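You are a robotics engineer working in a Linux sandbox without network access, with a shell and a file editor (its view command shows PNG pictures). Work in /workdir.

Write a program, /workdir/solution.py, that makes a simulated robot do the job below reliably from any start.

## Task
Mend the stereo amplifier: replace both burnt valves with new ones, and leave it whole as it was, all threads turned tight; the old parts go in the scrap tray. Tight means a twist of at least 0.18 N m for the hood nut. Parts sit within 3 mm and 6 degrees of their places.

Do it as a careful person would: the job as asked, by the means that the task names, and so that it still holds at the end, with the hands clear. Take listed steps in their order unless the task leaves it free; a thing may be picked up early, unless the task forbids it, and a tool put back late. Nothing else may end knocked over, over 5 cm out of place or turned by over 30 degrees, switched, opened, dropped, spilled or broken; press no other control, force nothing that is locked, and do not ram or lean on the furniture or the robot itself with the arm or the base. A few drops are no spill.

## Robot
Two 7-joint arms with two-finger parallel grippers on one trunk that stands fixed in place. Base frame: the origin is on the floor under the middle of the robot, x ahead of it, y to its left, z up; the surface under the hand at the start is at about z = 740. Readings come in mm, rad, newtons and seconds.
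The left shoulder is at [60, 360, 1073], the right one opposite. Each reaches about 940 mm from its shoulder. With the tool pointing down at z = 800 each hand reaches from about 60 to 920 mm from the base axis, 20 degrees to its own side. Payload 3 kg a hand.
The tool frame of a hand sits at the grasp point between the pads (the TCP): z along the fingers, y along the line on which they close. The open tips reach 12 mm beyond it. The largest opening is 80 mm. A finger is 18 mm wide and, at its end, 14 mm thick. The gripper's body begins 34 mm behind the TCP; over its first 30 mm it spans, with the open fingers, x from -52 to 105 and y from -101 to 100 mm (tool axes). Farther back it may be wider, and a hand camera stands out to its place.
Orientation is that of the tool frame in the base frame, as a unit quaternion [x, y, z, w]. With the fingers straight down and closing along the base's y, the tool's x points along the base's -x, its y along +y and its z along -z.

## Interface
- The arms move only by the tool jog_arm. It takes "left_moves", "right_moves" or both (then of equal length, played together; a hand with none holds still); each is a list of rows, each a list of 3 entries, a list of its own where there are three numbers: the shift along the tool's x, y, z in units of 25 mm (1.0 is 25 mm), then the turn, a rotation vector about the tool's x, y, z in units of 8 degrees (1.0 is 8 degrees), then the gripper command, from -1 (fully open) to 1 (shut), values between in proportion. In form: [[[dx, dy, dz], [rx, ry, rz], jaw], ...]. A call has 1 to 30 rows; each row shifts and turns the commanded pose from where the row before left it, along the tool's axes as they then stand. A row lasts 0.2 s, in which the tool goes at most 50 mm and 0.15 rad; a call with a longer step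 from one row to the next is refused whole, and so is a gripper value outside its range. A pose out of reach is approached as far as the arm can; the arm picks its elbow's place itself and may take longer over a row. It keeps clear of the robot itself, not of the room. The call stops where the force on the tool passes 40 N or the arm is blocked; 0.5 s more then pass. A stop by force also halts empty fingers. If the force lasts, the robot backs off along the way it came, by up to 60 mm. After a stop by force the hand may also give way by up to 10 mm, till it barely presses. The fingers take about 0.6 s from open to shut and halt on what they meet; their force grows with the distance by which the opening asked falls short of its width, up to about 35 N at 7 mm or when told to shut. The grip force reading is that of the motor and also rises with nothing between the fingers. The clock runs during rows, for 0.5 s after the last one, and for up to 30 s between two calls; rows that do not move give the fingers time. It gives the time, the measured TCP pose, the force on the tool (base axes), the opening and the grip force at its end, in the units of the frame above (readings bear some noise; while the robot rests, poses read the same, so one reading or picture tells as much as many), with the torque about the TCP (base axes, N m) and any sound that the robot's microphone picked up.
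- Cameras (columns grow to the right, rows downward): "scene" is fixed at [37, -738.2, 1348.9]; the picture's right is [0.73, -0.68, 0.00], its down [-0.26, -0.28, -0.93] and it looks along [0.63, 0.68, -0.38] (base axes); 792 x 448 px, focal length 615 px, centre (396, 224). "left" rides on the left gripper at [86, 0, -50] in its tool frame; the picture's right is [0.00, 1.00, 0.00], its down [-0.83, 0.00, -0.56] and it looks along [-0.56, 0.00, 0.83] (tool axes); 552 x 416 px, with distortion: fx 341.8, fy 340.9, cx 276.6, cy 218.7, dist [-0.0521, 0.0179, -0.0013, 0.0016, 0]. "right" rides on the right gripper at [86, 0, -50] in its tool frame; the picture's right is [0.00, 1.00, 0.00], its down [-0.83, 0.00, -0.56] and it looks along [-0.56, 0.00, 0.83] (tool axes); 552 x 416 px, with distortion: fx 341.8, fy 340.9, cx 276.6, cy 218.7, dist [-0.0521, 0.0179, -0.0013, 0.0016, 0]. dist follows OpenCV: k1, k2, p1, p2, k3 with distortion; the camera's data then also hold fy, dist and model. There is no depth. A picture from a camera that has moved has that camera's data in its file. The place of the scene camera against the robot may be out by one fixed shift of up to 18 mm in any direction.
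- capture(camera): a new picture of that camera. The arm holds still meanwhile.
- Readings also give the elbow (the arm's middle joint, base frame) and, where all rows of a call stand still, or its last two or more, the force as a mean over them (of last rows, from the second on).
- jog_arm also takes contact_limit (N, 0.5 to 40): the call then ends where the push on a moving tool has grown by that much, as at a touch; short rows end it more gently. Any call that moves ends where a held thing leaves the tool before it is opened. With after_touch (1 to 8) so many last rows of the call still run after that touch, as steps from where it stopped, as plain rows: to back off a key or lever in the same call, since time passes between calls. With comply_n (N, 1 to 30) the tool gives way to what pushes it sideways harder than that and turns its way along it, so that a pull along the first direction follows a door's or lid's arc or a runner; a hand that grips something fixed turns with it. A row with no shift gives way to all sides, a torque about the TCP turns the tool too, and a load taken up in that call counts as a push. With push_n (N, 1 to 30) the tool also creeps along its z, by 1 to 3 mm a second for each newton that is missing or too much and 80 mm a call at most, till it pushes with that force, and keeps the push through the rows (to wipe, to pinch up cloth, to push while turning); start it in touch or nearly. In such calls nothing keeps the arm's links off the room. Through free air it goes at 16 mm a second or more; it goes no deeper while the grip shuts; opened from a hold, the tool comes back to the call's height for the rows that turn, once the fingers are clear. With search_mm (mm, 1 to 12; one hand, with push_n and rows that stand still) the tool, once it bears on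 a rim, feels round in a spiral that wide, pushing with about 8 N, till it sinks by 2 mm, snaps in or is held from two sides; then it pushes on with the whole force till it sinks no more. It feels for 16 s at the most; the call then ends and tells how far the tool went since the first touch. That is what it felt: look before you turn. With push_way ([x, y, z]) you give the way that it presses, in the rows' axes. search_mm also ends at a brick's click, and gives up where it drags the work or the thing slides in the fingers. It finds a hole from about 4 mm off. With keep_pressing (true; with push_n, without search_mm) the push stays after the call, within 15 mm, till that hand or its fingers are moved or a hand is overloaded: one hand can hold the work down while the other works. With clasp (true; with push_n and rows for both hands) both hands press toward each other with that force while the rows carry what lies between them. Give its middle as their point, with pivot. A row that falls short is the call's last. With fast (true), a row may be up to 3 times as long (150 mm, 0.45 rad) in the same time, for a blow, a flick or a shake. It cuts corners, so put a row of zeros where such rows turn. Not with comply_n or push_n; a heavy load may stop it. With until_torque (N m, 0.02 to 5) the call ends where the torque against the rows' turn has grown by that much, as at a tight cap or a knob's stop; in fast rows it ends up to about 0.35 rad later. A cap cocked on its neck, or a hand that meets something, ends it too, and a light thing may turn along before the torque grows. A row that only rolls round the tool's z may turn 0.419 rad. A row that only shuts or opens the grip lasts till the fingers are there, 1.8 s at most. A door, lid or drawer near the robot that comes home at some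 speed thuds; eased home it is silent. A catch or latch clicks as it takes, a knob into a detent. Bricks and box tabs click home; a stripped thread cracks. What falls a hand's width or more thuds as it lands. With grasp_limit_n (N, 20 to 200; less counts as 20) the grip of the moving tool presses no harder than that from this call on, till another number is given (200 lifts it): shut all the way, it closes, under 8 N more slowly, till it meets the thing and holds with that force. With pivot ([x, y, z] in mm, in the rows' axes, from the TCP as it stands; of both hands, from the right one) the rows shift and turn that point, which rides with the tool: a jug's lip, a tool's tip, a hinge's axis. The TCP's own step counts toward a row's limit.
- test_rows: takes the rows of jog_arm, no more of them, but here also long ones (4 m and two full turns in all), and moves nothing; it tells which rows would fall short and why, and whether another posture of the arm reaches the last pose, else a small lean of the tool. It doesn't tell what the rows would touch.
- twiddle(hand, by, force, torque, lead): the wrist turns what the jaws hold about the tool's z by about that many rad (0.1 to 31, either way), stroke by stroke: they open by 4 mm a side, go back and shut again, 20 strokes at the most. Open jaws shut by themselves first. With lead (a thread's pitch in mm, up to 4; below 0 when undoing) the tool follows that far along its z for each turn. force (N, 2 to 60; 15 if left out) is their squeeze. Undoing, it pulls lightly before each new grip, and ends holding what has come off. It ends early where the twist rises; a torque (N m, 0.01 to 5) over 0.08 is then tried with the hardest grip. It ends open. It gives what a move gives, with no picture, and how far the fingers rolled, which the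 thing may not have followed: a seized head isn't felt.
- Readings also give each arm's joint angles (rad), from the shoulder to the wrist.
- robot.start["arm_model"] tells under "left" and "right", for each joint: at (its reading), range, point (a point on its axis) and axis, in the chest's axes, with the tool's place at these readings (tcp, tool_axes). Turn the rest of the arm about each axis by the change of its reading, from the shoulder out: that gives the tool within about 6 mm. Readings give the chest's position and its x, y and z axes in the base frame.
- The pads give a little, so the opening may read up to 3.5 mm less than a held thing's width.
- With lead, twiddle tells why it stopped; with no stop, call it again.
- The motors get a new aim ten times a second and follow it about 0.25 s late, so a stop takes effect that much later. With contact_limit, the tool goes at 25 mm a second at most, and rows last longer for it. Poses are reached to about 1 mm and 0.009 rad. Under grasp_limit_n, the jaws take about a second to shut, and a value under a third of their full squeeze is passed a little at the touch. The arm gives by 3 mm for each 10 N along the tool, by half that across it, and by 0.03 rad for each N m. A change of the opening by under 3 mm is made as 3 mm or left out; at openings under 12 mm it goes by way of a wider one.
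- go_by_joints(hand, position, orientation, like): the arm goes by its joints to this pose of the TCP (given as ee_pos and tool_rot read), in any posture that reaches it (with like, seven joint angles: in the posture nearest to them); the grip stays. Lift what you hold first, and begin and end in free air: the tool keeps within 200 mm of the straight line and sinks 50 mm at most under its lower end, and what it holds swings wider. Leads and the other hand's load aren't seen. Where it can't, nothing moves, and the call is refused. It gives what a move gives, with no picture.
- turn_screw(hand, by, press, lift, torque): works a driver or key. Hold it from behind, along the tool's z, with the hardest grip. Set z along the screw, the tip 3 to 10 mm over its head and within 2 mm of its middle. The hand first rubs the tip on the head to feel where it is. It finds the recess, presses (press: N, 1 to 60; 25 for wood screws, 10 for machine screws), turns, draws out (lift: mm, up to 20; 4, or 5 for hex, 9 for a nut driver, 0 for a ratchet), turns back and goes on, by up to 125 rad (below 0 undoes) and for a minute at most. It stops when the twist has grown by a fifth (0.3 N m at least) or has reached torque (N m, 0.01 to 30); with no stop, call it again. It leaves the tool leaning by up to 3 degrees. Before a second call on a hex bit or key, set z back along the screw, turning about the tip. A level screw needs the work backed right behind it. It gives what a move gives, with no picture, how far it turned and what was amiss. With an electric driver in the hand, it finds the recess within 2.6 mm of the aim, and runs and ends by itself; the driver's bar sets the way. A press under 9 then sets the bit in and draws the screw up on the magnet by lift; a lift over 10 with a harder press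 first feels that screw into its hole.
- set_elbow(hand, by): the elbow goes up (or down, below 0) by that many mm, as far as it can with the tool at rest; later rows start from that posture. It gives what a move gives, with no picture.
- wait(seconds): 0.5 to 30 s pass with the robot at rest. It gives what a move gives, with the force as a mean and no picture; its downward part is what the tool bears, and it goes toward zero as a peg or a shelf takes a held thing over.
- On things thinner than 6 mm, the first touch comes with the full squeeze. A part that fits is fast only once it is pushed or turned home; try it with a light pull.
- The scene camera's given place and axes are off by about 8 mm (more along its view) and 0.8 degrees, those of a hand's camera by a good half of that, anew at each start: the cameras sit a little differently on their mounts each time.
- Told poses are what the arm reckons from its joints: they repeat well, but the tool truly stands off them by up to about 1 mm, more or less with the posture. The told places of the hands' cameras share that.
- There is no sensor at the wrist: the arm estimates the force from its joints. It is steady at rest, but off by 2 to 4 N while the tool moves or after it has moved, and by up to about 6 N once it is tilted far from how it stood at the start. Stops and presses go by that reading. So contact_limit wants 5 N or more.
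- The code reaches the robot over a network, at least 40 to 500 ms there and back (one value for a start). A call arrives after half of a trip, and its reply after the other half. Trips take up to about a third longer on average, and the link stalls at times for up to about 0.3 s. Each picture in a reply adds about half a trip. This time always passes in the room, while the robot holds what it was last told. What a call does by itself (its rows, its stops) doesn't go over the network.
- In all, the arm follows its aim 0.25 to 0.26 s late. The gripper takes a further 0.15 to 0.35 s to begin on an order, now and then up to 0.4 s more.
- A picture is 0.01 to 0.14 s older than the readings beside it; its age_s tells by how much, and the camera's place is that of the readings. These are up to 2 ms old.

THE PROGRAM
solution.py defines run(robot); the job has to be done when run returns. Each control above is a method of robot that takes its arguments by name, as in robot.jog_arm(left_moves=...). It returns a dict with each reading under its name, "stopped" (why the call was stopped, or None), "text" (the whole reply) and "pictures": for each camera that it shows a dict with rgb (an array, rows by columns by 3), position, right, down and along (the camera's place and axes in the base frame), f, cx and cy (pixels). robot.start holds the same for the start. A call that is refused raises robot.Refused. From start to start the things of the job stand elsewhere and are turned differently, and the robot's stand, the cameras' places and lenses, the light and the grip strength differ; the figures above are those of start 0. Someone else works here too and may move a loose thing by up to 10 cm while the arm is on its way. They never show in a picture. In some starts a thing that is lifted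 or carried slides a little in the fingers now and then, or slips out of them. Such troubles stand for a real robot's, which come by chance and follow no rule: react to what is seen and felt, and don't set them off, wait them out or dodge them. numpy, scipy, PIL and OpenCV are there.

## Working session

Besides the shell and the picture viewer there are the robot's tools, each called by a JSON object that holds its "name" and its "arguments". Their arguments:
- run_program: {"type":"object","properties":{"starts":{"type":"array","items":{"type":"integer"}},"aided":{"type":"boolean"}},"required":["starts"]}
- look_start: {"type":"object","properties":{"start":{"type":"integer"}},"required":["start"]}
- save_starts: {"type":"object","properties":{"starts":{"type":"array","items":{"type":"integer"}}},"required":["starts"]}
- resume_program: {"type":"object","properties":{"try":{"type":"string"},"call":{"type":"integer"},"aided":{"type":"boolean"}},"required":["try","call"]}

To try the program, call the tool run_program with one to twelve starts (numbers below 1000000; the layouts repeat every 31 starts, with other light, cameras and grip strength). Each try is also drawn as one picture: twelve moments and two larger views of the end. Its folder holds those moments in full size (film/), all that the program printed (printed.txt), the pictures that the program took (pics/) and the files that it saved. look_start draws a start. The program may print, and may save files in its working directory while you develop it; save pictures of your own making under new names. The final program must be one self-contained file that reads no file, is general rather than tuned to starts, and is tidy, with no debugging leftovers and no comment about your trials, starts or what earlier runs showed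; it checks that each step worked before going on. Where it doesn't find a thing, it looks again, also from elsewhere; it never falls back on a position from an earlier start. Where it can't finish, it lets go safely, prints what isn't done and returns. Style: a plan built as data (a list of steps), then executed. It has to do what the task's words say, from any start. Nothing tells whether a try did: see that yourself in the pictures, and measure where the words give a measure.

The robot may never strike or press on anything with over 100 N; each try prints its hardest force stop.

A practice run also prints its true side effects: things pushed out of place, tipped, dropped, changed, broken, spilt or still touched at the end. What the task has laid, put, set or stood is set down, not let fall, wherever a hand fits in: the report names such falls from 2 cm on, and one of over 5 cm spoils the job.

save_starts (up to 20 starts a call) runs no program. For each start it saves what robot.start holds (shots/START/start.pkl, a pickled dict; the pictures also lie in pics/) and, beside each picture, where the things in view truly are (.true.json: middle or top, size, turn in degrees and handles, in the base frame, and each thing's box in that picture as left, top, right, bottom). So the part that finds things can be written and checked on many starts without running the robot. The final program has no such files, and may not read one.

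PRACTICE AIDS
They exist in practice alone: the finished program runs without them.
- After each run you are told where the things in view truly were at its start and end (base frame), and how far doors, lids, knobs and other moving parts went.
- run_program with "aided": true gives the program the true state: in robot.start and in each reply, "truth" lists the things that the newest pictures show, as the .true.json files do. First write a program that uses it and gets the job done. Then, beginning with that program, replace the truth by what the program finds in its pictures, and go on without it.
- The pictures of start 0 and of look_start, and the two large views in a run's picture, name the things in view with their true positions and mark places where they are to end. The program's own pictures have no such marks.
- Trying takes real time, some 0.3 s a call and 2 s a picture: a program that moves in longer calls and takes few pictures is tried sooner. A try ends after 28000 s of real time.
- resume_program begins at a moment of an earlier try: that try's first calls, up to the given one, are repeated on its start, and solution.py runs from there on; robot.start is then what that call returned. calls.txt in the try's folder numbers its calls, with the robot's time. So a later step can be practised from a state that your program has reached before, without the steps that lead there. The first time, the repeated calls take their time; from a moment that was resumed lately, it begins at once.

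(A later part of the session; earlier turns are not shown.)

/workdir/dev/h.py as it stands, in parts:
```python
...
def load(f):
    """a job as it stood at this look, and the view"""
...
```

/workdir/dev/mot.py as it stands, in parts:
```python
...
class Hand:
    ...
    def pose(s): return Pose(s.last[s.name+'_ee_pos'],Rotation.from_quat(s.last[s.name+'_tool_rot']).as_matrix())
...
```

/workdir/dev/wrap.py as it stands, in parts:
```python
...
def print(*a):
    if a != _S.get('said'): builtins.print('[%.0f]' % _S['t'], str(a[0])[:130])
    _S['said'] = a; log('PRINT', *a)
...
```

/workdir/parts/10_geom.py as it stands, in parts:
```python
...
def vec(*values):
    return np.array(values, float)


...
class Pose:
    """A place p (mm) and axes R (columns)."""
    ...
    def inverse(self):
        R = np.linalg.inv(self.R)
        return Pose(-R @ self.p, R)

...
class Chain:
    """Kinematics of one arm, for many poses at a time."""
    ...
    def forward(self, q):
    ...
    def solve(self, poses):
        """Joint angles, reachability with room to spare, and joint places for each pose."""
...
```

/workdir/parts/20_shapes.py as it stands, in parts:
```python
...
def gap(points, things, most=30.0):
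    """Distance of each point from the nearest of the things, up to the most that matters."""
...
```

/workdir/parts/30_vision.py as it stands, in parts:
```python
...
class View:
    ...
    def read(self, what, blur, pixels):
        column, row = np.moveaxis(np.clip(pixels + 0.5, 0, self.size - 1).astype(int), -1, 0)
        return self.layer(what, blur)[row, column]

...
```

```bash
cd /workdir; grep -v "settle" runs/019_start14/log.txt | cut -c1-260 | awk '$1>480' | head -150
```

```text
 485.9   look 24 right #148 [ 651.6 -191.6  880.2] axis [-56   0 -83] w 27.5 q [0.2 0.8 0.1 1.3 0.1 1.6 0.2]
 485.9    seen burnt valve [ 625.3 -192.   868.7] tilt 65.7 dir 0 ERR [ 1.3  0.  -0.3] (true tilt 64 yaw 113.0) moved 2.8 mm 1.9 deg
 485.9    seen tray [ 629.6 -227.3  766.5] tilt 0.0 yaw 0.1 ERR [0.6 0.7 1.5] (true tilt 0 yaw -90.0) moved 0.4 mm 0.1 deg
 488.2   hover -> [-1.   0.6 -0.9] 1.8 deg
 493.7    #151 jog_arm {'right_moves': 12, 'contact_limit': 5} [ 650.  -191.8  791.3] F [-1.8 -1.5 -0.4] w 27.5 q [0.2 0.9 0.1 1.4 0.1 1.4 0.2] | stopped in row 12 (right hand): the force on the tool changed by as much as was asked; the commanded pose now lies
 494.9   release burnt valve [ 624.2 -191.5  779.9] tilt 63.9 dir -0 ERR [ 1.2 -0.5 -1.1] (true tilt 65 yaw 112.0) w 27.5
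 498.6  review [ 629.6 -227.3  769. ]
 503.5   look 25 right #158 [ 631.5 -226.8 1011.2] axis [-26  -1 -97] w 37.7 q [0.2 0.3 0.1 1.8 0.  1.3 0.2]
 510.1   look 26 right #162 [ 629.8 -225.7 1011.3] axis [  4 -26 -97] w 37.7 q [ 0.1  0.2  0.2  2.  -0.3  1.  -1.3]
 510.1    seen tray [ 629.5 -227.4  766.2] tilt 0.0 yaw -0.0 ERR [0.5 0.6 1.2] (true tilt 0 yaw -90.0) moved 0.3 mm 0.1 deg
 510.1    sight 1.06 burnt valve [ 629.2 -191.1  768.2] tilt 92.0 dir -1 ERR [ 0.2 -0.1  0.2] (true tilt 92 yaw 87.0)
 510.1    seen burnt valve [ 629.2 -191.1  768.2] tilt 92.0 dir -1 ERR [ 0.2 -0.1  0.2] (true tilt 92 yaw 87.0) moved 12.7 mm 28.1 deg
 510.1    seen burnt valve [ 634.  -248.4  768. ] tilt 92.0 dir -0 ERR [-0.   0.6 -0. ] (true tilt 92 yaw 88.0) moved 0.4 mm 0.0 deg
 510.1 STEP plug a new valve into the right socket #162
 510.1  approach right new valve [505.3 289.9 764.1] tilt 103.4 dir 179 ERR [2.3 0.9 3.1] (true tilt 104 yaw 137.0) lean 45 cost 1.3 [ 0.  0. 14.]
 531.1   look 27 right #167 [442.5 290.4 789.6] axis [ 85  -1 -53] w 49.6 q [ 1.   1.   0.2  1.4 -1.6  1.  -0.9]
 531.1    seen new valve [502.5 289.2 763. ] tilt 103.8 dir 179 ERR [-0.5  0.2  2. ] (true tilt 104 yaw 137.0) moved 3.1 mm 0.6 deg
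 536.9    #169 jog_arm {'right_moves': 10, 'contact_limit': 8} [489.6 288.  760.9] F [-0.4 -4.  -0.1] w 49.6 q [ 1.   1.1  0.2  1.3 -1.6  1.  -0.9] | None |  
 536.9   approach -> True
 540.8   lifted, width 27.9
 540.8  hover right [604.4  10.4 834.2] cost 1.7
 549.8   look 28 right #175 [604.2  10.2 876.9] axis [-35  61 -71] w 27.9 q [-0.4  1.   1.   1.8 -0.1  0.8 -1.7]
 549.8    seen new valve [603.7  11.7 863.5] tilt 0.6 dir -173 ERR [ 0.7 -0.3  0.5] (true tilt 1 yaw -47.0) moved 0.8 mm 0.5 deg
 549.8    seen amplifier [632.8  51.9 817.3] tilt 0.0 yaw -0.1 ERR [ 0.8 -0.1  0.3] (true tilt 0 yaw -90.0) moved 0.6 mm 0.1 deg
 552.1   hover -> [ 0.9 -2.  -0.5] 0.5 deg
 553.9    #177 jog_arm {'right_moves': 4, 'contact_limit': 6} [605.6   8.  864.3] F [ 0.7 -1.5  2.3] w 27.9 q [-0.4  1.1  1.   1.7 -0.1  0.8 -1.7] | None |  
 559.1    #178 jog_arm {'right_moves': 5, 'push_n': 22, 'search_mm': 4} [606.2   8.3 848.3] F [1.5 1.  1. ] w 27.9 q [-0.4  1.1  1.   1.7 -0.1  0.9 -1.7] | stopped in row 5 (right hand): it sank and bears again, or is held from two sides; the commanded pose is
 559.1   release new valve [605.4  10.2 834.5] tilt 0.8 dir 19 ERR [ 1.4 -0.8  0.5] (true tilt 1 yaw -47.0) w 27.9
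 564.4   look 29 right #182 [627.  -24.2 886.4] axis [-37  61 -70] w 43.9 q [-0.5  1.   1.   1.7 -0.1  1.  -1.7]
 564.4    seen new valve [605.5   9.7 833.3] tilt 0.7 dir 80 ERR [ 1.5 -1.3 -0.7] (true tilt 1 yaw -47.0) moved 1.3 mm 0.8 deg
 564.4   seated right socket 0.0 mm 0.0 deg
 564.4 STEP plug a new valve into the left socket #182
 564.4  approach left new valve [683.3 254.6 763.8] tilt 92.0 dir -101 ERR [ 0.3  0.6 -0.2] (true tilt 92 yaw 179.0) lean 90 cost 0.2 [0. 0. 6.]
 585.4   look 30 left #189 [680.7 247.5 817.5] axis [   1    4 -100] w 50.0 q [ 0.1  0.6  0.1  1.9 -0.2  0.6 -1.5]
 585.4    seen new valve [683.3 254.2 763.7] tilt 92.0 dir -101 ERR [ 0.3  0.2 -0.3] (true tilt 92 yaw 179.0) moved 0.5 mm 0.7 deg
 591.4    #191 jog_arm {'left_moves': 10, 'contact_limit': 8} [682.1 248.1 764.5] F [-0.2  0.3  2.9] w 42.2 q [ 0.1  0.7  0.1  1.9 -0.2  0.6 -1.4] | None |  
 591.4   approach -> True
 595.3   lifted, width 27.5
 595.3  hover left [746.8 340.9 764.2] cost 2.7
 599.3   look 31 left #197 [747.7 335.2 794.8] axis [  -1    4 -100] w 27.5 q [ 0.   0.8  0.   1.6 -0.1  0.7 -1.3]
 599.3    seen new valve [747.2 341.1 794.5] tilt 92.4 dir -80 ERR [0.2 0.1 0.5] (true tilt 92 yaw -160.0) moved 0.7 mm 0.7 deg
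 601.7   hover -> [-0.5  0.   0.5] 0.7 deg
 606.5    #200 jog_arm {'left_moves': 12, 'contact_limit': 5} [746.9 334.6 764.3] F [0.9 0.7 2.5] w 27.5 q [ 0.   0.9  0.   1.6 -0.1  0.7 -1.3] | stopped in row 12 (left hand): the force on the tool changed by as much as was asked; the commanded pose now lies 
 607.6   release new valve [746.3 340.6 764. ] tilt 92.0 dir -80 ERR [ 0.3 -0.4  1. ] (true tilt 92 yaw -161.0) w 27.5
 613.0   look 32 left #205 [747.1 333.2 819.8] axis [   0    3 -100] w 43.5 q [ 0.   0.8  0.   1.6 -0.1  0.8 -1.3]
 613.0    seen new valve [747.1 340.6 763.3] tilt 92.0 dir -79 ERR [ 1.1 -0.4  0.3] (true tilt 92 yaw -159.0) moved 1.1 mm 0.9 deg
 613.0  approach left new valve [747.1 340.6 763.3] tilt 92.0 dir -79 ERR [ 1.1 -0.4  0.3] (true tilt 92 yaw -159.0) lean 45 cost 1.6 [-4.9  0.  18.9]
 620.9   look 33 left #210 [758.9 282.5 804.9] axis [-15  71 -68] w 49.6 q [ 0.4  1.1 -0.3  1.  -0.5  1.4 -0.9]
 620.9    seen new valve [747.2 340.5 764.3] tilt 92.0 dir -79 ERR [ 1.2 -0.5  1.3] (true tilt 92 yaw -159.0) moved 1.1 mm 0.1 deg
 626.7    #212 jog_arm {'left_moves': 10, 'contact_limit': 8} [753.3 316.2 774.8] F [-1.9  0.3  2.6] w 49.6 q [ 0.4  1.1 -0.3  1.1 -0.5  1.3 -0.9] | None |  
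 628.1    #213 jog_arm {'left_moves': 6} [753.4 316.9 775.8] F [-2.2  0.2  2.4] w 49.6 q [ 0.4  1.1 -0.3  1.1 -0.5  1.3 -0.9] | stopped in row 2 (left hand): the arm was blocked (forearm on something outside); the commanded pose is now the measured one |  
 628.1 PRINT While trying to plug a new valve into the left socket: the left hand did not come free: stopped in row 2 (left hand): the arm was blocked (forearm on something outside); the commanded pose is now the measured one.
 628.1  recover
 628.1  approach left new valve [747.2 340.5 764.3] tilt 92.0 dir -79 ERR [ 1.2 -0.5  0.3] (true tilt 92 yaw -159.0) lean 45 cost 1.6 [-4.9  0.  18.9]
 633.7   look 34 left #218 [758.7 282.7 805.5] axis [-14  71 -69] w 49.6 q [ 0.4  1.1 -0.2  1.1 -0.5  1.4 -0.9]
 633.7    seen new valve [747.2 340.3 764.6] tilt 92.0 dir -79 ERR [ 1.2 -0.7  0.6] (true tilt 92 yaw -159.0) moved 0.3 mm 0.2 deg
 639.7    #220 jog_arm {'left_moves': 10, 'contact_limit': 8} [753.8 315.  775.2] F [-2.   0.6  2.5] w 49.6 q [ 0.4  1.1 -0.3  1.1 -0.5  1.3 -0.9] | None |  
 641.9 PRINT While trying to plug a new valve into the left socket: the left hand did not come free: the arm fell short.
 641.9  recover
 641.9  approach left new valve [747.2 340.3 764.6] tilt 92.0 dir -79 ERR [ 1.2 -0.7  0.6] (true tilt 92 yaw -159.0) lean 45 cost 0.8 [-2.8  0.  16.8]
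 647.3   look 35 left #226 [759.2 284.6 804.6] axis [-14  72 -68] w 49.6 q [ 0.4  1.1 -0.2  1.1 -0.5  1.4 -0.9]
 647.3    seen new valve [747.3 340.6 764.4] tilt 92.0 dir -79 ERR [ 1.3 -0.4  0.4] (true tilt 92 yaw -159.0) moved 0.4 mm 0.1 deg
 653.3    #228 jog_arm {'left_moves': 10, 'contact_limit': 8} [754.2 317.7 775. ] F [-0.3  0.1  2.8] w 49.6 q [ 0.4  1.1 -0.3  1.2 -0.5  1.3 -0.9] | None |  
 654.8    #229 jog_arm {'left_moves': 6} [754.  318.1 776.2] F [-1.3  1.2  2.4] w 49.6 q [ 0.4  1.1 -0.3  1.1 -0.5  1.3 -0.9] | stopped in row 3 (left hand): the arm was blocked; the commanded pose is now the measured one |  
 654.8 PRINT While trying to plug a new valve into the left socket: the left hand did not come free: stopped in row 3 (left hand): the arm was blocked; the commanded pose is now the measured one.
 654.8  recover
 654.8  approach left new valve [747.3 340.6 764.4] tilt 92.0 dir -79 ERR [ 1.3 -0.4  0.4] (true tilt 92 yaw -159.0) lean 45 cost 1.6 [-4.9  0.  18.9]
 660.4   look 36 left #234 [758.1 282.8 806. ] axis [-14  72 -68] w 49.6 q [ 0.4  1.1 -0.2  1.1 -0.5  1.4 -0.9]
 660.4    seen new valve [747.1 340.4 764.5] tilt 92.0 dir -79 ERR [ 1.1 -0.6  0.5] (true tilt 92 yaw -159.0) moved 0.4 mm 0.3 deg
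 666.3    #236 jog_arm {'left_moves': 10, 'contact_limit': 8} [752.7 316.5 774.1] F [-1.3  0.3  1.8] w 49.6 q [ 0.4  1.1 -0.3  1.2 -0.5  1.3 -0.9] | None |  
 666.3   approach -> True
 670.7   lifted, width 27.5
 670.7  hover left [604.8  93.9 834.3] cost 2.1
 678.4   look 37 left #242 [606.   98.4 882. ] axis [-36 -61 -70] w 27.5 q [-0.1  0.6  0.4  1.8  0.6  1.1 -2.2]
 678.4    seen new valve [600.5  89.2 858.9] tilt 1.7 dir -50 ERR [0.5 0.2 0.9] (true tilt 2 yaw 70.0) moved 0.9 mm 1.6 deg
 678.4    seen amplifier [632.4  52.7 817.7] tilt 0.0 yaw -0.3 ERR [0.4 0.7 0.7] (true tilt 0 yaw -90.0) moved 1.1 mm 0.2 deg
 680.9   hover -> [2.4 6.4 4.5] 1.7 deg
 682.7    #244 jog_arm {'left_moves': 4, 'contact_limit': 6} [610.1 105.7 872.8] F [ 0.  -0.9  1.3] w 27.5 q [-0.1  0.6  0.4  1.8  0.7  1.1 -2.3] | None |  
 687.8    #245 jog_arm {'left_moves': 5, 'push_n': 22, 'search_mm': 4} [611.8 105.2 857.9] F [-1.2 -0.2  3.3] w 27.5 q [-0.1  0.7  0.4  1.8  0.6  1.1 -2.3] | stopped in row 5 (left hand): it sank and bears again, or is held from two sides; the commanded pose i
 687.8   release new valve [605.8  95.1 835.3] tilt 2.4 dir 25 ERR [0.8 0.1 1.3] (true tilt 2 yaw 69.0) w 27.5
 693.1   look 38 left #249 [633.3 140.7 894.3] axis [-38 -64 -67] w 43.5 q [-0.1  0.6  0.4  1.7  0.6  1.2 -2.3]
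 693.1    seen new valve [605.9  96.1 834.2] tilt 3.9 dir 44 ERR [0.9 1.1 0.2] (true tilt 2 yaw 69.0) moved 1.5 mm 1.8 deg
 693.1   seated left socket 0.0 mm 0.0 deg
 693.1 STEP put the hood back on #249
 693.1  approach right hood [ 778.9 -283.1  758.7] tilt 0.0 yaw 0.1 ERR [-0.1 -0.1  0.7] (true tilt 0 yaw -90.0) lean 0 cost 0.8 [ 0.  0. -7.]
 708.9   look 39 right #256 [ 779.1 -283.4  816.7] axis [   0    0 -100] w 66.0 q [-0.6  1.3  1.1  1.4 -1.2  1.2 -1. ]
 708.9    seen hood [ 779.  -283.   758.2] tilt 0.1 yaw 0.1 ERR [-0.  -0.   0.2] (true tilt 0 yaw -90.0) moved 0.5 mm 0.1 deg
 714.9    #258 jog_arm {'right_moves': 10, 'contact_limit': 8} [ 780.  -283.4  761.4] F [ 1.4 -3.7  0.6] w 66.0 q [-0.6  1.3  1.   1.3 -1.2  1.1 -1. ] | None |  
 714.9   approach -> True
 719.4   lifted, width 43.9
 719.4  hover right [604.4  52.9 873.7] cost 2.1
 726.9   look 40 right #264 [605.8  53.5 890.2] axis [   0    0 -100] w 43.9 q [-0.2  1.1  1.2  1.6 -1.1  1.2 -0.4]
 726.9    seen hood [605.9  53.6 887.2] tilt 0.0 yaw 0.0 ERR [-0.1  0.6  0.2] (true tilt 0 yaw -90.0) moved 0.2 mm 0.1 deg
 726.9    seen amplifier [632.8  52.8 816.6] tilt 0.0 yaw -0.1 ERR [ 0.8  0.8 -0.4] (true tilt 0 yaw -90.0) moved 1.2 mm 0.2 deg
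 729.4   hover -> [ 0.2 -0.1 -1.7] 0.3 deg
 732.4    #266 jog_arm {'right_moves': 9, 'contact_limit': 5} [605.1  51.4 865.7] F [ 1.2 -1.4 -0.2] w 43.9 q [-0.2  1.1  1.2  1.6 -1.1  1.2 -0.4] | stopped in row 9 (right hand): the force on the tool changed by as much as was asked; the commanded pose now li
 732.4   release hood [605.2  52.  862.3] tilt 0.0 yaw -0.5 ERR [ 0.2 -0.   0.3] (true tilt 0 yaw -91.0) w 43.9
 737.6   look 41 right #270 [605.   51.9 920.1] axis [   0    0 -100] w 59.8 q [-0.2  1.1  1.2  1.6 -1.   1.3 -0.4]
 737.6    seen hood [605.4  51.9 862.2] tilt 0.1 yaw -0.6 ERR [ 0.4 -0.1  0.2] (true tilt 0 yaw -91.0) moved 0.2 mm 0.1 deg
 737.6   seated hood 0.0 mm 0.0 deg
 737.6 STEP screw the hood nut on tight #270
 737.6  approach right nut [ 763.6 -138.7  756.9] tilt 0.0 dir -107 ERR [ 0.6 -0.7  0.9] (true tilt 0 yaw -131.0) lean 0 cost 0.0 [0.  0.  7.5]
 746.5   look 42 right #275 [ 764.  -137.7  819.4] axis [   0    0 -100] w 47.9 q [-0.3  1.3  1.1  1.3 -1.1  1.2 -0.4]
 746.5    seen nut [ 763.6 -138.4  756.3] tilt 0.0 dir -107 ERR [ 0.6 -0.4  0.3] (true tilt 0 yaw -131.0) moved 0.7 mm 0.0 deg
 752.3    #277 jog_arm {'right_moves': 10, 'contact_limit': 8} [ 763.8 -138.   763.6] F [ 0.1 -3.2 -0.1] w 47.9 q [-0.3  1.3  1.   1.2 -1.1  1.1 -0.4] | None |  
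 752.3   approach -> True
 758.2 PRINT While trying to screw the hood nut on tight: the fingers did not close on the nut.
 758.2  recover
 758.2  approach right nut [ 763.6 -138.4  756.3] tilt 0.0 dir -107 ERR [ 56.6 -32.4   0.3] (true tilt 0 yaw -112.0) lean 0 cost 0.0 [0.  0.  7.5]
 763.7   look 43 right #285 [ 763.8 -138.2  818.6] axis [   0    1 -100] w 47.9 q [-0.4  1.3  1.1  1.3 -1.1  1.2 -0.4]
 763.7    NOT SEEN nut [ 763.6 -138.4  756.3] tilt 0.0 dir -107 ERR [ 56.6 -32.4   0.3] (true tilt 0 yaw -112.0) moved 0.0 mm 0.0 deg
 763.7   approach -> False
 763.7  FIND nut [ 763.6 -138.4  756.3] tilt 0.0 dir -107 ERR [ 56.6 -32.4   0.3] (true tilt 0 yaw -112.0)
 769.7   look 44 right #289 [ 762.9 -136.7 1009.6] axis [ -4 -25 -97] w 47.9 q [-0.1  1.   1.1  1.  -1.   1.7 -0.7]
 776.3   look 45 right #293 [ 761.5 -138.8 1009.9] axis [ 27   0 -96] w 47.9 q [-0.6  1.1  1.4  1.5 -1.2  1.2 -2.2]
 776.3    sight 0.99 nut [ 707.3 -105.5  756.7] tilt 0.0 dir -41 ERR [0.3 0.5 0.7] (true tilt 0 yaw -112.0)
 776.3    seen nut [ 707.3 -105.5  756.7] tilt 0.0 dir -41 ERR [0.3 0.5 0.7] (true tilt 0 yaw -112.0) 
 776.3  approach right nut [ 707.3 -105.5  756.7] tilt 0.0 dir -41 ERR [0.3 0.5 0.7] (true tilt 0 yaw -112.0) lean 0 cost 1.3 [0.  0.  7.5]
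 785.5   look 46 right #298 [ 708.  -105.1  819.5] axis [   0    0 -100] w 47.9 q [-0.4  1.2  1.1  1.5 -1.1  1.1 -0.3]
 785.5    seen nut [ 707.2 -106.1  756.5] tilt 0.0 dir -41 ERR [ 0.2 -0.1  0.5] (true tilt 0 yaw -112.0) moved 0.6 mm 0.0 deg
 792.0    #300 jog_arm {'right_moves': 10, 'contact_limit': 8} [ 707.4 -105.9  764.3] F [ 0.2 -1.4  0.6] w 40.1 q [-0.4  1.3  1.   1.5 -1.1  1.1 -0.3] | None |  
 792.0   approach -> True
 795.8   lifted, width 26.2
 795.8  hover right [604.8  52.9 886.6] cost 1.3
 801.5   look 47 right #306 [605.6  53.  917.9] axis [   0    0 -100] w 26.2 q [-0.2  1.1  1.2  1.6 -1.   1.3 -0.3]
 801.5    seen nut [605.7  52.1 910. ] tilt 0.1 dir 25 ERR [ 0.7  0.1 -0. ] (true tilt 0 yaw -97.0) moved 0.5 mm 0.0 deg
 801.5    seen amplifier [633.4  51.9 816.5] tilt 0.0 yaw -0.3 ERR [ 1.4 -0.1 -0.5] (true tilt 0 yaw -90.0) moved 1.0 mm 0.2 deg
 804.0   hover -> [0.5 0.1 0.3] 0.2 deg
 806.5    #308 jog_arm {'right_moves': 9, 'contact_limit': 5} [604.9  52.6 901.6] F [ 1.2 -1.7 -0.3] w 26.2 q [-0.2  1.1  1.2  1.6 -1.   1.2 -0.3] | stopped in row 8 (right hand): the force on the tool changed by as much as was asked; the commanded pose now li
 809.4    #309 jog_arm {'right_moves': 5, 'push_n': 8, 'search_mm': 3} [604.3  52.6 895.4] F [ 1.  -4.3  2. ] w 26.2 q [-0.2  1.1  1.2  1.6 -1.   1.2 -0.3] | stopped in row 5 (right hand): it sank and bears again, or is held from two sides; the commanded pose 
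 853.4    #310 twiddle {'hand': 'right', 'by': 12, 'force': 25, 'lead': np.float64(1.0), 'torque': 0.3} [604.2  52.8 895.2] F [ 0.4 -1.   0.1] w 41.5 q [ 0.8  0.6 -0.1  1.7  0.1  0.9  1.7] | None |  12.008
 855.6  approach right nut [604.4  52.2 885.2] tilt 0.2 dir 34 ERR [0.4 0.2 0.2] (true tilt 0 yaw -65.0) lean 0 cost 0.0 [0.  0.  7.5]
 864.5   look 48 right #316 [605.5  52.7 947.9] axis [   0    0 -100] w 48.3 q [ 0.5  0.5  0.2  1.6 -0.1  1.  -0.3]
 864.5    seen nut [604.7  52.4 886.2] tilt 0.2 dir 34 ERR [0.7 0.4 1.2] (true tilt 0 yaw -65.0) moved 1.0 mm 0.0 deg
 870.2    #318 jog_arm {'right_moves': 10, 'contact_limit': 8} [605.2  52.4 894.7] F [ 0.9 -2.6  1. ] w 48.3 q [ 0.5  0.6  0.2  1.7 -0.2  0.9 -0.3] | None |  
 870.2   approach -> True
 937.2    #319 twiddle {'hand': 'right', 'by': 31, 'force': 25, 'lead': np.float64(1.0), 'torque': 0.3} [604.6  52.3 892.5] F [ 1.5 -2.4  1.3] w 40.5 q [ 0.9  0.6 -0.3  1.7  0.3  0.9  2.1] | None |  18.326
 939.5  approach right nut [604.7  52.4 883.2] tilt 0.2 dir 34 ERR [0.7 0.4 1.2] (true tilt 0 yaw -23.0) lean 0 cost 0.0 [0.  0.  7.5]
 948.8   look 49 right #325 [604.6  52.9 945.6] axis [   0    0 -100] w 47.6 q [ 0.6  0.5  0.1  1.6 -0.   1.  -0.4]
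 948.8    seen nut [604.8  52.4 883.2] tilt 0.2 dir 34 ERR [0.8 0.4 1.2] (true tilt 0 yaw -23.0) moved 0.1 mm 0.0 deg
 954.4    #327 jog_arm {'right_moves': 10, 'contact_limit': 8} [604.1  52.1 891. ] F [ 0.1 -1.4  2.4] w 47.6 q [ 0.6  0.6  0.1  1.7 -0.   0.9 -0.4] | None |  
 954.4   approach -> True
 994.8    #328 twiddle {'hand': 'right', 'by': 31, 'force': 25, 'lead': np.float64(1.0), 'torque': 0.3} [604.8  52.3 890.2] F [1.4 0.  3. ] w 40.8 q [ 0.7  0.6 -0.   1.7  0.   0.9  0.8] | the twist at the wrist rose to the torque asked for |  8.308
 998.5   look 50 right #331 [604.7  53.2 945.1] axis [   0    0 -100] w 40.8 q [ 0.7  0.5 -0.   1.6  0.   1.   0.8]
 998.5    seen nut [604.8  52.6 881.7] tilt 1.3 dir -175 ERR [0.8 0.6 0.7] (true tilt 0 yaw -121.0) moved 0.3 mm 1.5 deg
 998.5   seated hood nut 0.0 mm 0.0 deg
 998.5 STEP take the hands clear #331
1005.7 PRINT The amplifier is mended.
```

View /workdir/runs/019_start14/film.png

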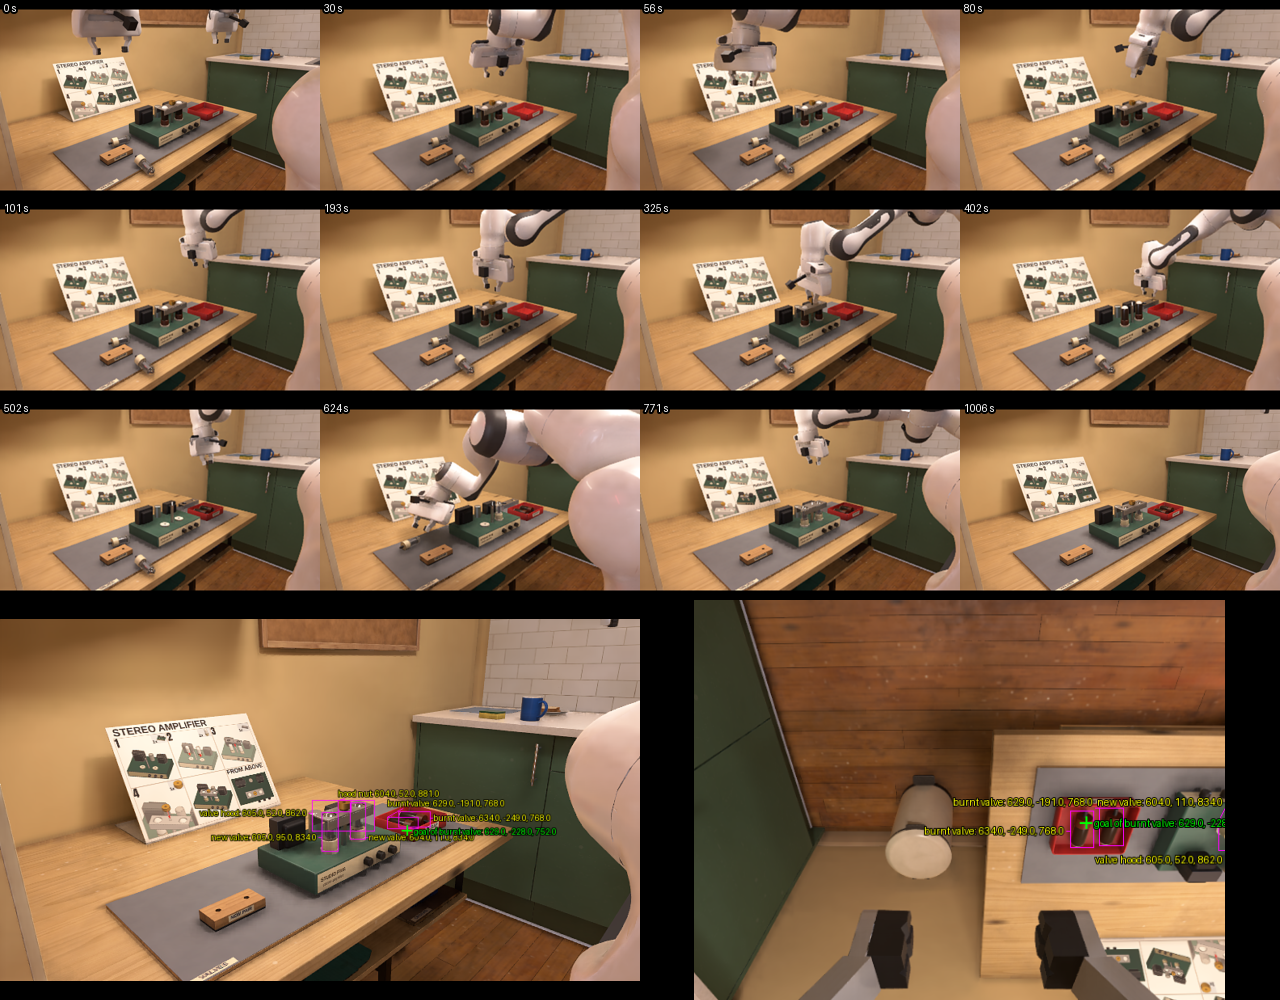

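```bash
cd /workdir; export OMP_NUM_THREADS=1; cat > /tmp/t.py <<'EOF'
exec(open('/workdir/dev/h.py').read())
st=pickle.load(open('runs/019_start14/start.pkl','rb'))
ch=Chain(st["arm_model"]['left'], Pose(st["chest position"], np.transpose(st["chest axes"])))
J,v=load('runs/019_start14/v033.pkl')
print(ch.points, ch.axes, ch.at, ch.limits, ch.tool.p)
A=J.amp.pose.inverse()
q=vec(0.4,1.1,-0.3,1.1,-0.5,1.3,-0.9)
tool=Pose((753.3,316.2,774.8),v.tool.R)
qm,ok,pts=ch.solve([tool]); print(qm,ok); print(A(pts[0]))
p,R,pts2,ax=ch.forward(q[None]); print(p); print(A(pts2[0])); print(ax[0])
pts=pts[0]
for name,P in (('flange',pts[6]-107*tool.axis),('wrist',pts[5]),('f25',pts[5]+.25*(pts[3]-pts[5])),('f12',pts[5]+.12*(pts[3]-pts[5]))):
    print(name,A(P),{t.kind.name:gap(P[None],[t],200.)[0].round() for t in J.things if t.known and gap(P[None],[t],200.)[0]<150})
EOF
python /tmp/t.py; grep -n "" runs/019_start14/calls.txt | sed -n 210,216p | cut -c1-300; ls runs/019_start14/film
```

```text
[[  59.86  360.12 1073.  ]
 [  59.86  360.12 1073.  ]
 [  51.66  360.82 1388.9 ]
 [ 133.76  353.25 1391.  ]
 [ 516.57  317.91 1310.4 ]
 [ 516.57  317.91 1310.4 ]
 [ 604.08  309.84 1203.3 ]] [[ 0.    0.   -1.  ]
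 [ 0.09  1.    0.  ]
 [ 0.03 -0.   -1.  ]
 [ 0.09  1.    0.  ]
 [-0.91  0.08  0.41]
 [ 0.09  1.    0.  ]
 [ 0.   -0.    1.  ]] [ 0.09 -0.03  0.    2.02 -0.    1.15  0.09] [[-2.86  2.86]
 [-1.73  1.73]
 [-2.86  2.86]
 [ 0.1   3.04]
 [-2.86  2.86]
 [-0.58  3.12]
 [-3.65  2.08]] [ 604.08  309.94 1103.3 ]
[[ 0.31  1.13 -0.1   1.12 -0.65  1.36 -0.84]] [ True]
[[-545.26  307.59  324.69]
 [-545.26  307.59  324.69]
 [-272.85  222.13  460.16]
 [-236.91  219.31  385.98]
 [ 106.61  143.22  211.35]
 [ 106.61  143.22  211.35]
 [ 162.78  193.03   94.91]]
[[782.14 329.36 821.67]]
[[-545.26  307.59  324.69]
 [-545.26  307.59  324.69]
 [-285.71  198.29  468.04]
 [-243.34  206.94  397.81]
 [ 116.88  153.09  250.74]
 [ 116.88  153.09  250.74]
 [ 185.6   206.28  142.85]]
[[ 0.    0.   -1.  ]
 [ 0.39  0.92  0.  ]
 [-0.82  0.35 -0.45]
 [ 0.25  0.93  0.26]
 [-0.83  0.06  0.55]
 [ 0.46  0.65  0.61]
 [ 0.08 -0.71  0.69]]
flange [178.36 116.55 168.1 ] {'amplifier': np.float64(92.0)}
wrist [106.61 143.22 211.35] {'amplifier': np.float64(105.0)}
f25 [ 20.73 162.24 255.01] {}
f12 [ 65.39 152.35 232.3 ] {'amplifier': np.float64(128.0)}
210:210 621.4 s capture
211:211 623.5 s jog_arm
212:212 626.7 s jog_arm
213:213 628.1 s jog_arm
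214:214 629.4 s test_rows
215:215 630.9 s jog_arm
216:216 632.1 s jog_arm
00_0s.png
01_30s.png
02_56s.png
03_80s.png
04_101s.png
05_193s.png
06_325s.png
07_402s.png
08_502s.png
09_624s.png
10_771s.png
11_1006s.png
```

```bash
cd /workdir; python -c "
import cv2
a=[cv2.imread('runs/019_start14/film/'+f) for f in ('09_624s.png','06_325s.png','07_402s.png','05_193s.png')]
print(a[0].shape)
import numpy as np
a=[cv2.resize(i,None,fx=800/i.shape[1],fy=800/i.shape[1]) for i in a]
cv2.imwrite('v/a.png',np.vstack([np.hstack(a[:2]),np.hstack(a[2:])]))"
```

```text
(400, 640, 3)
```

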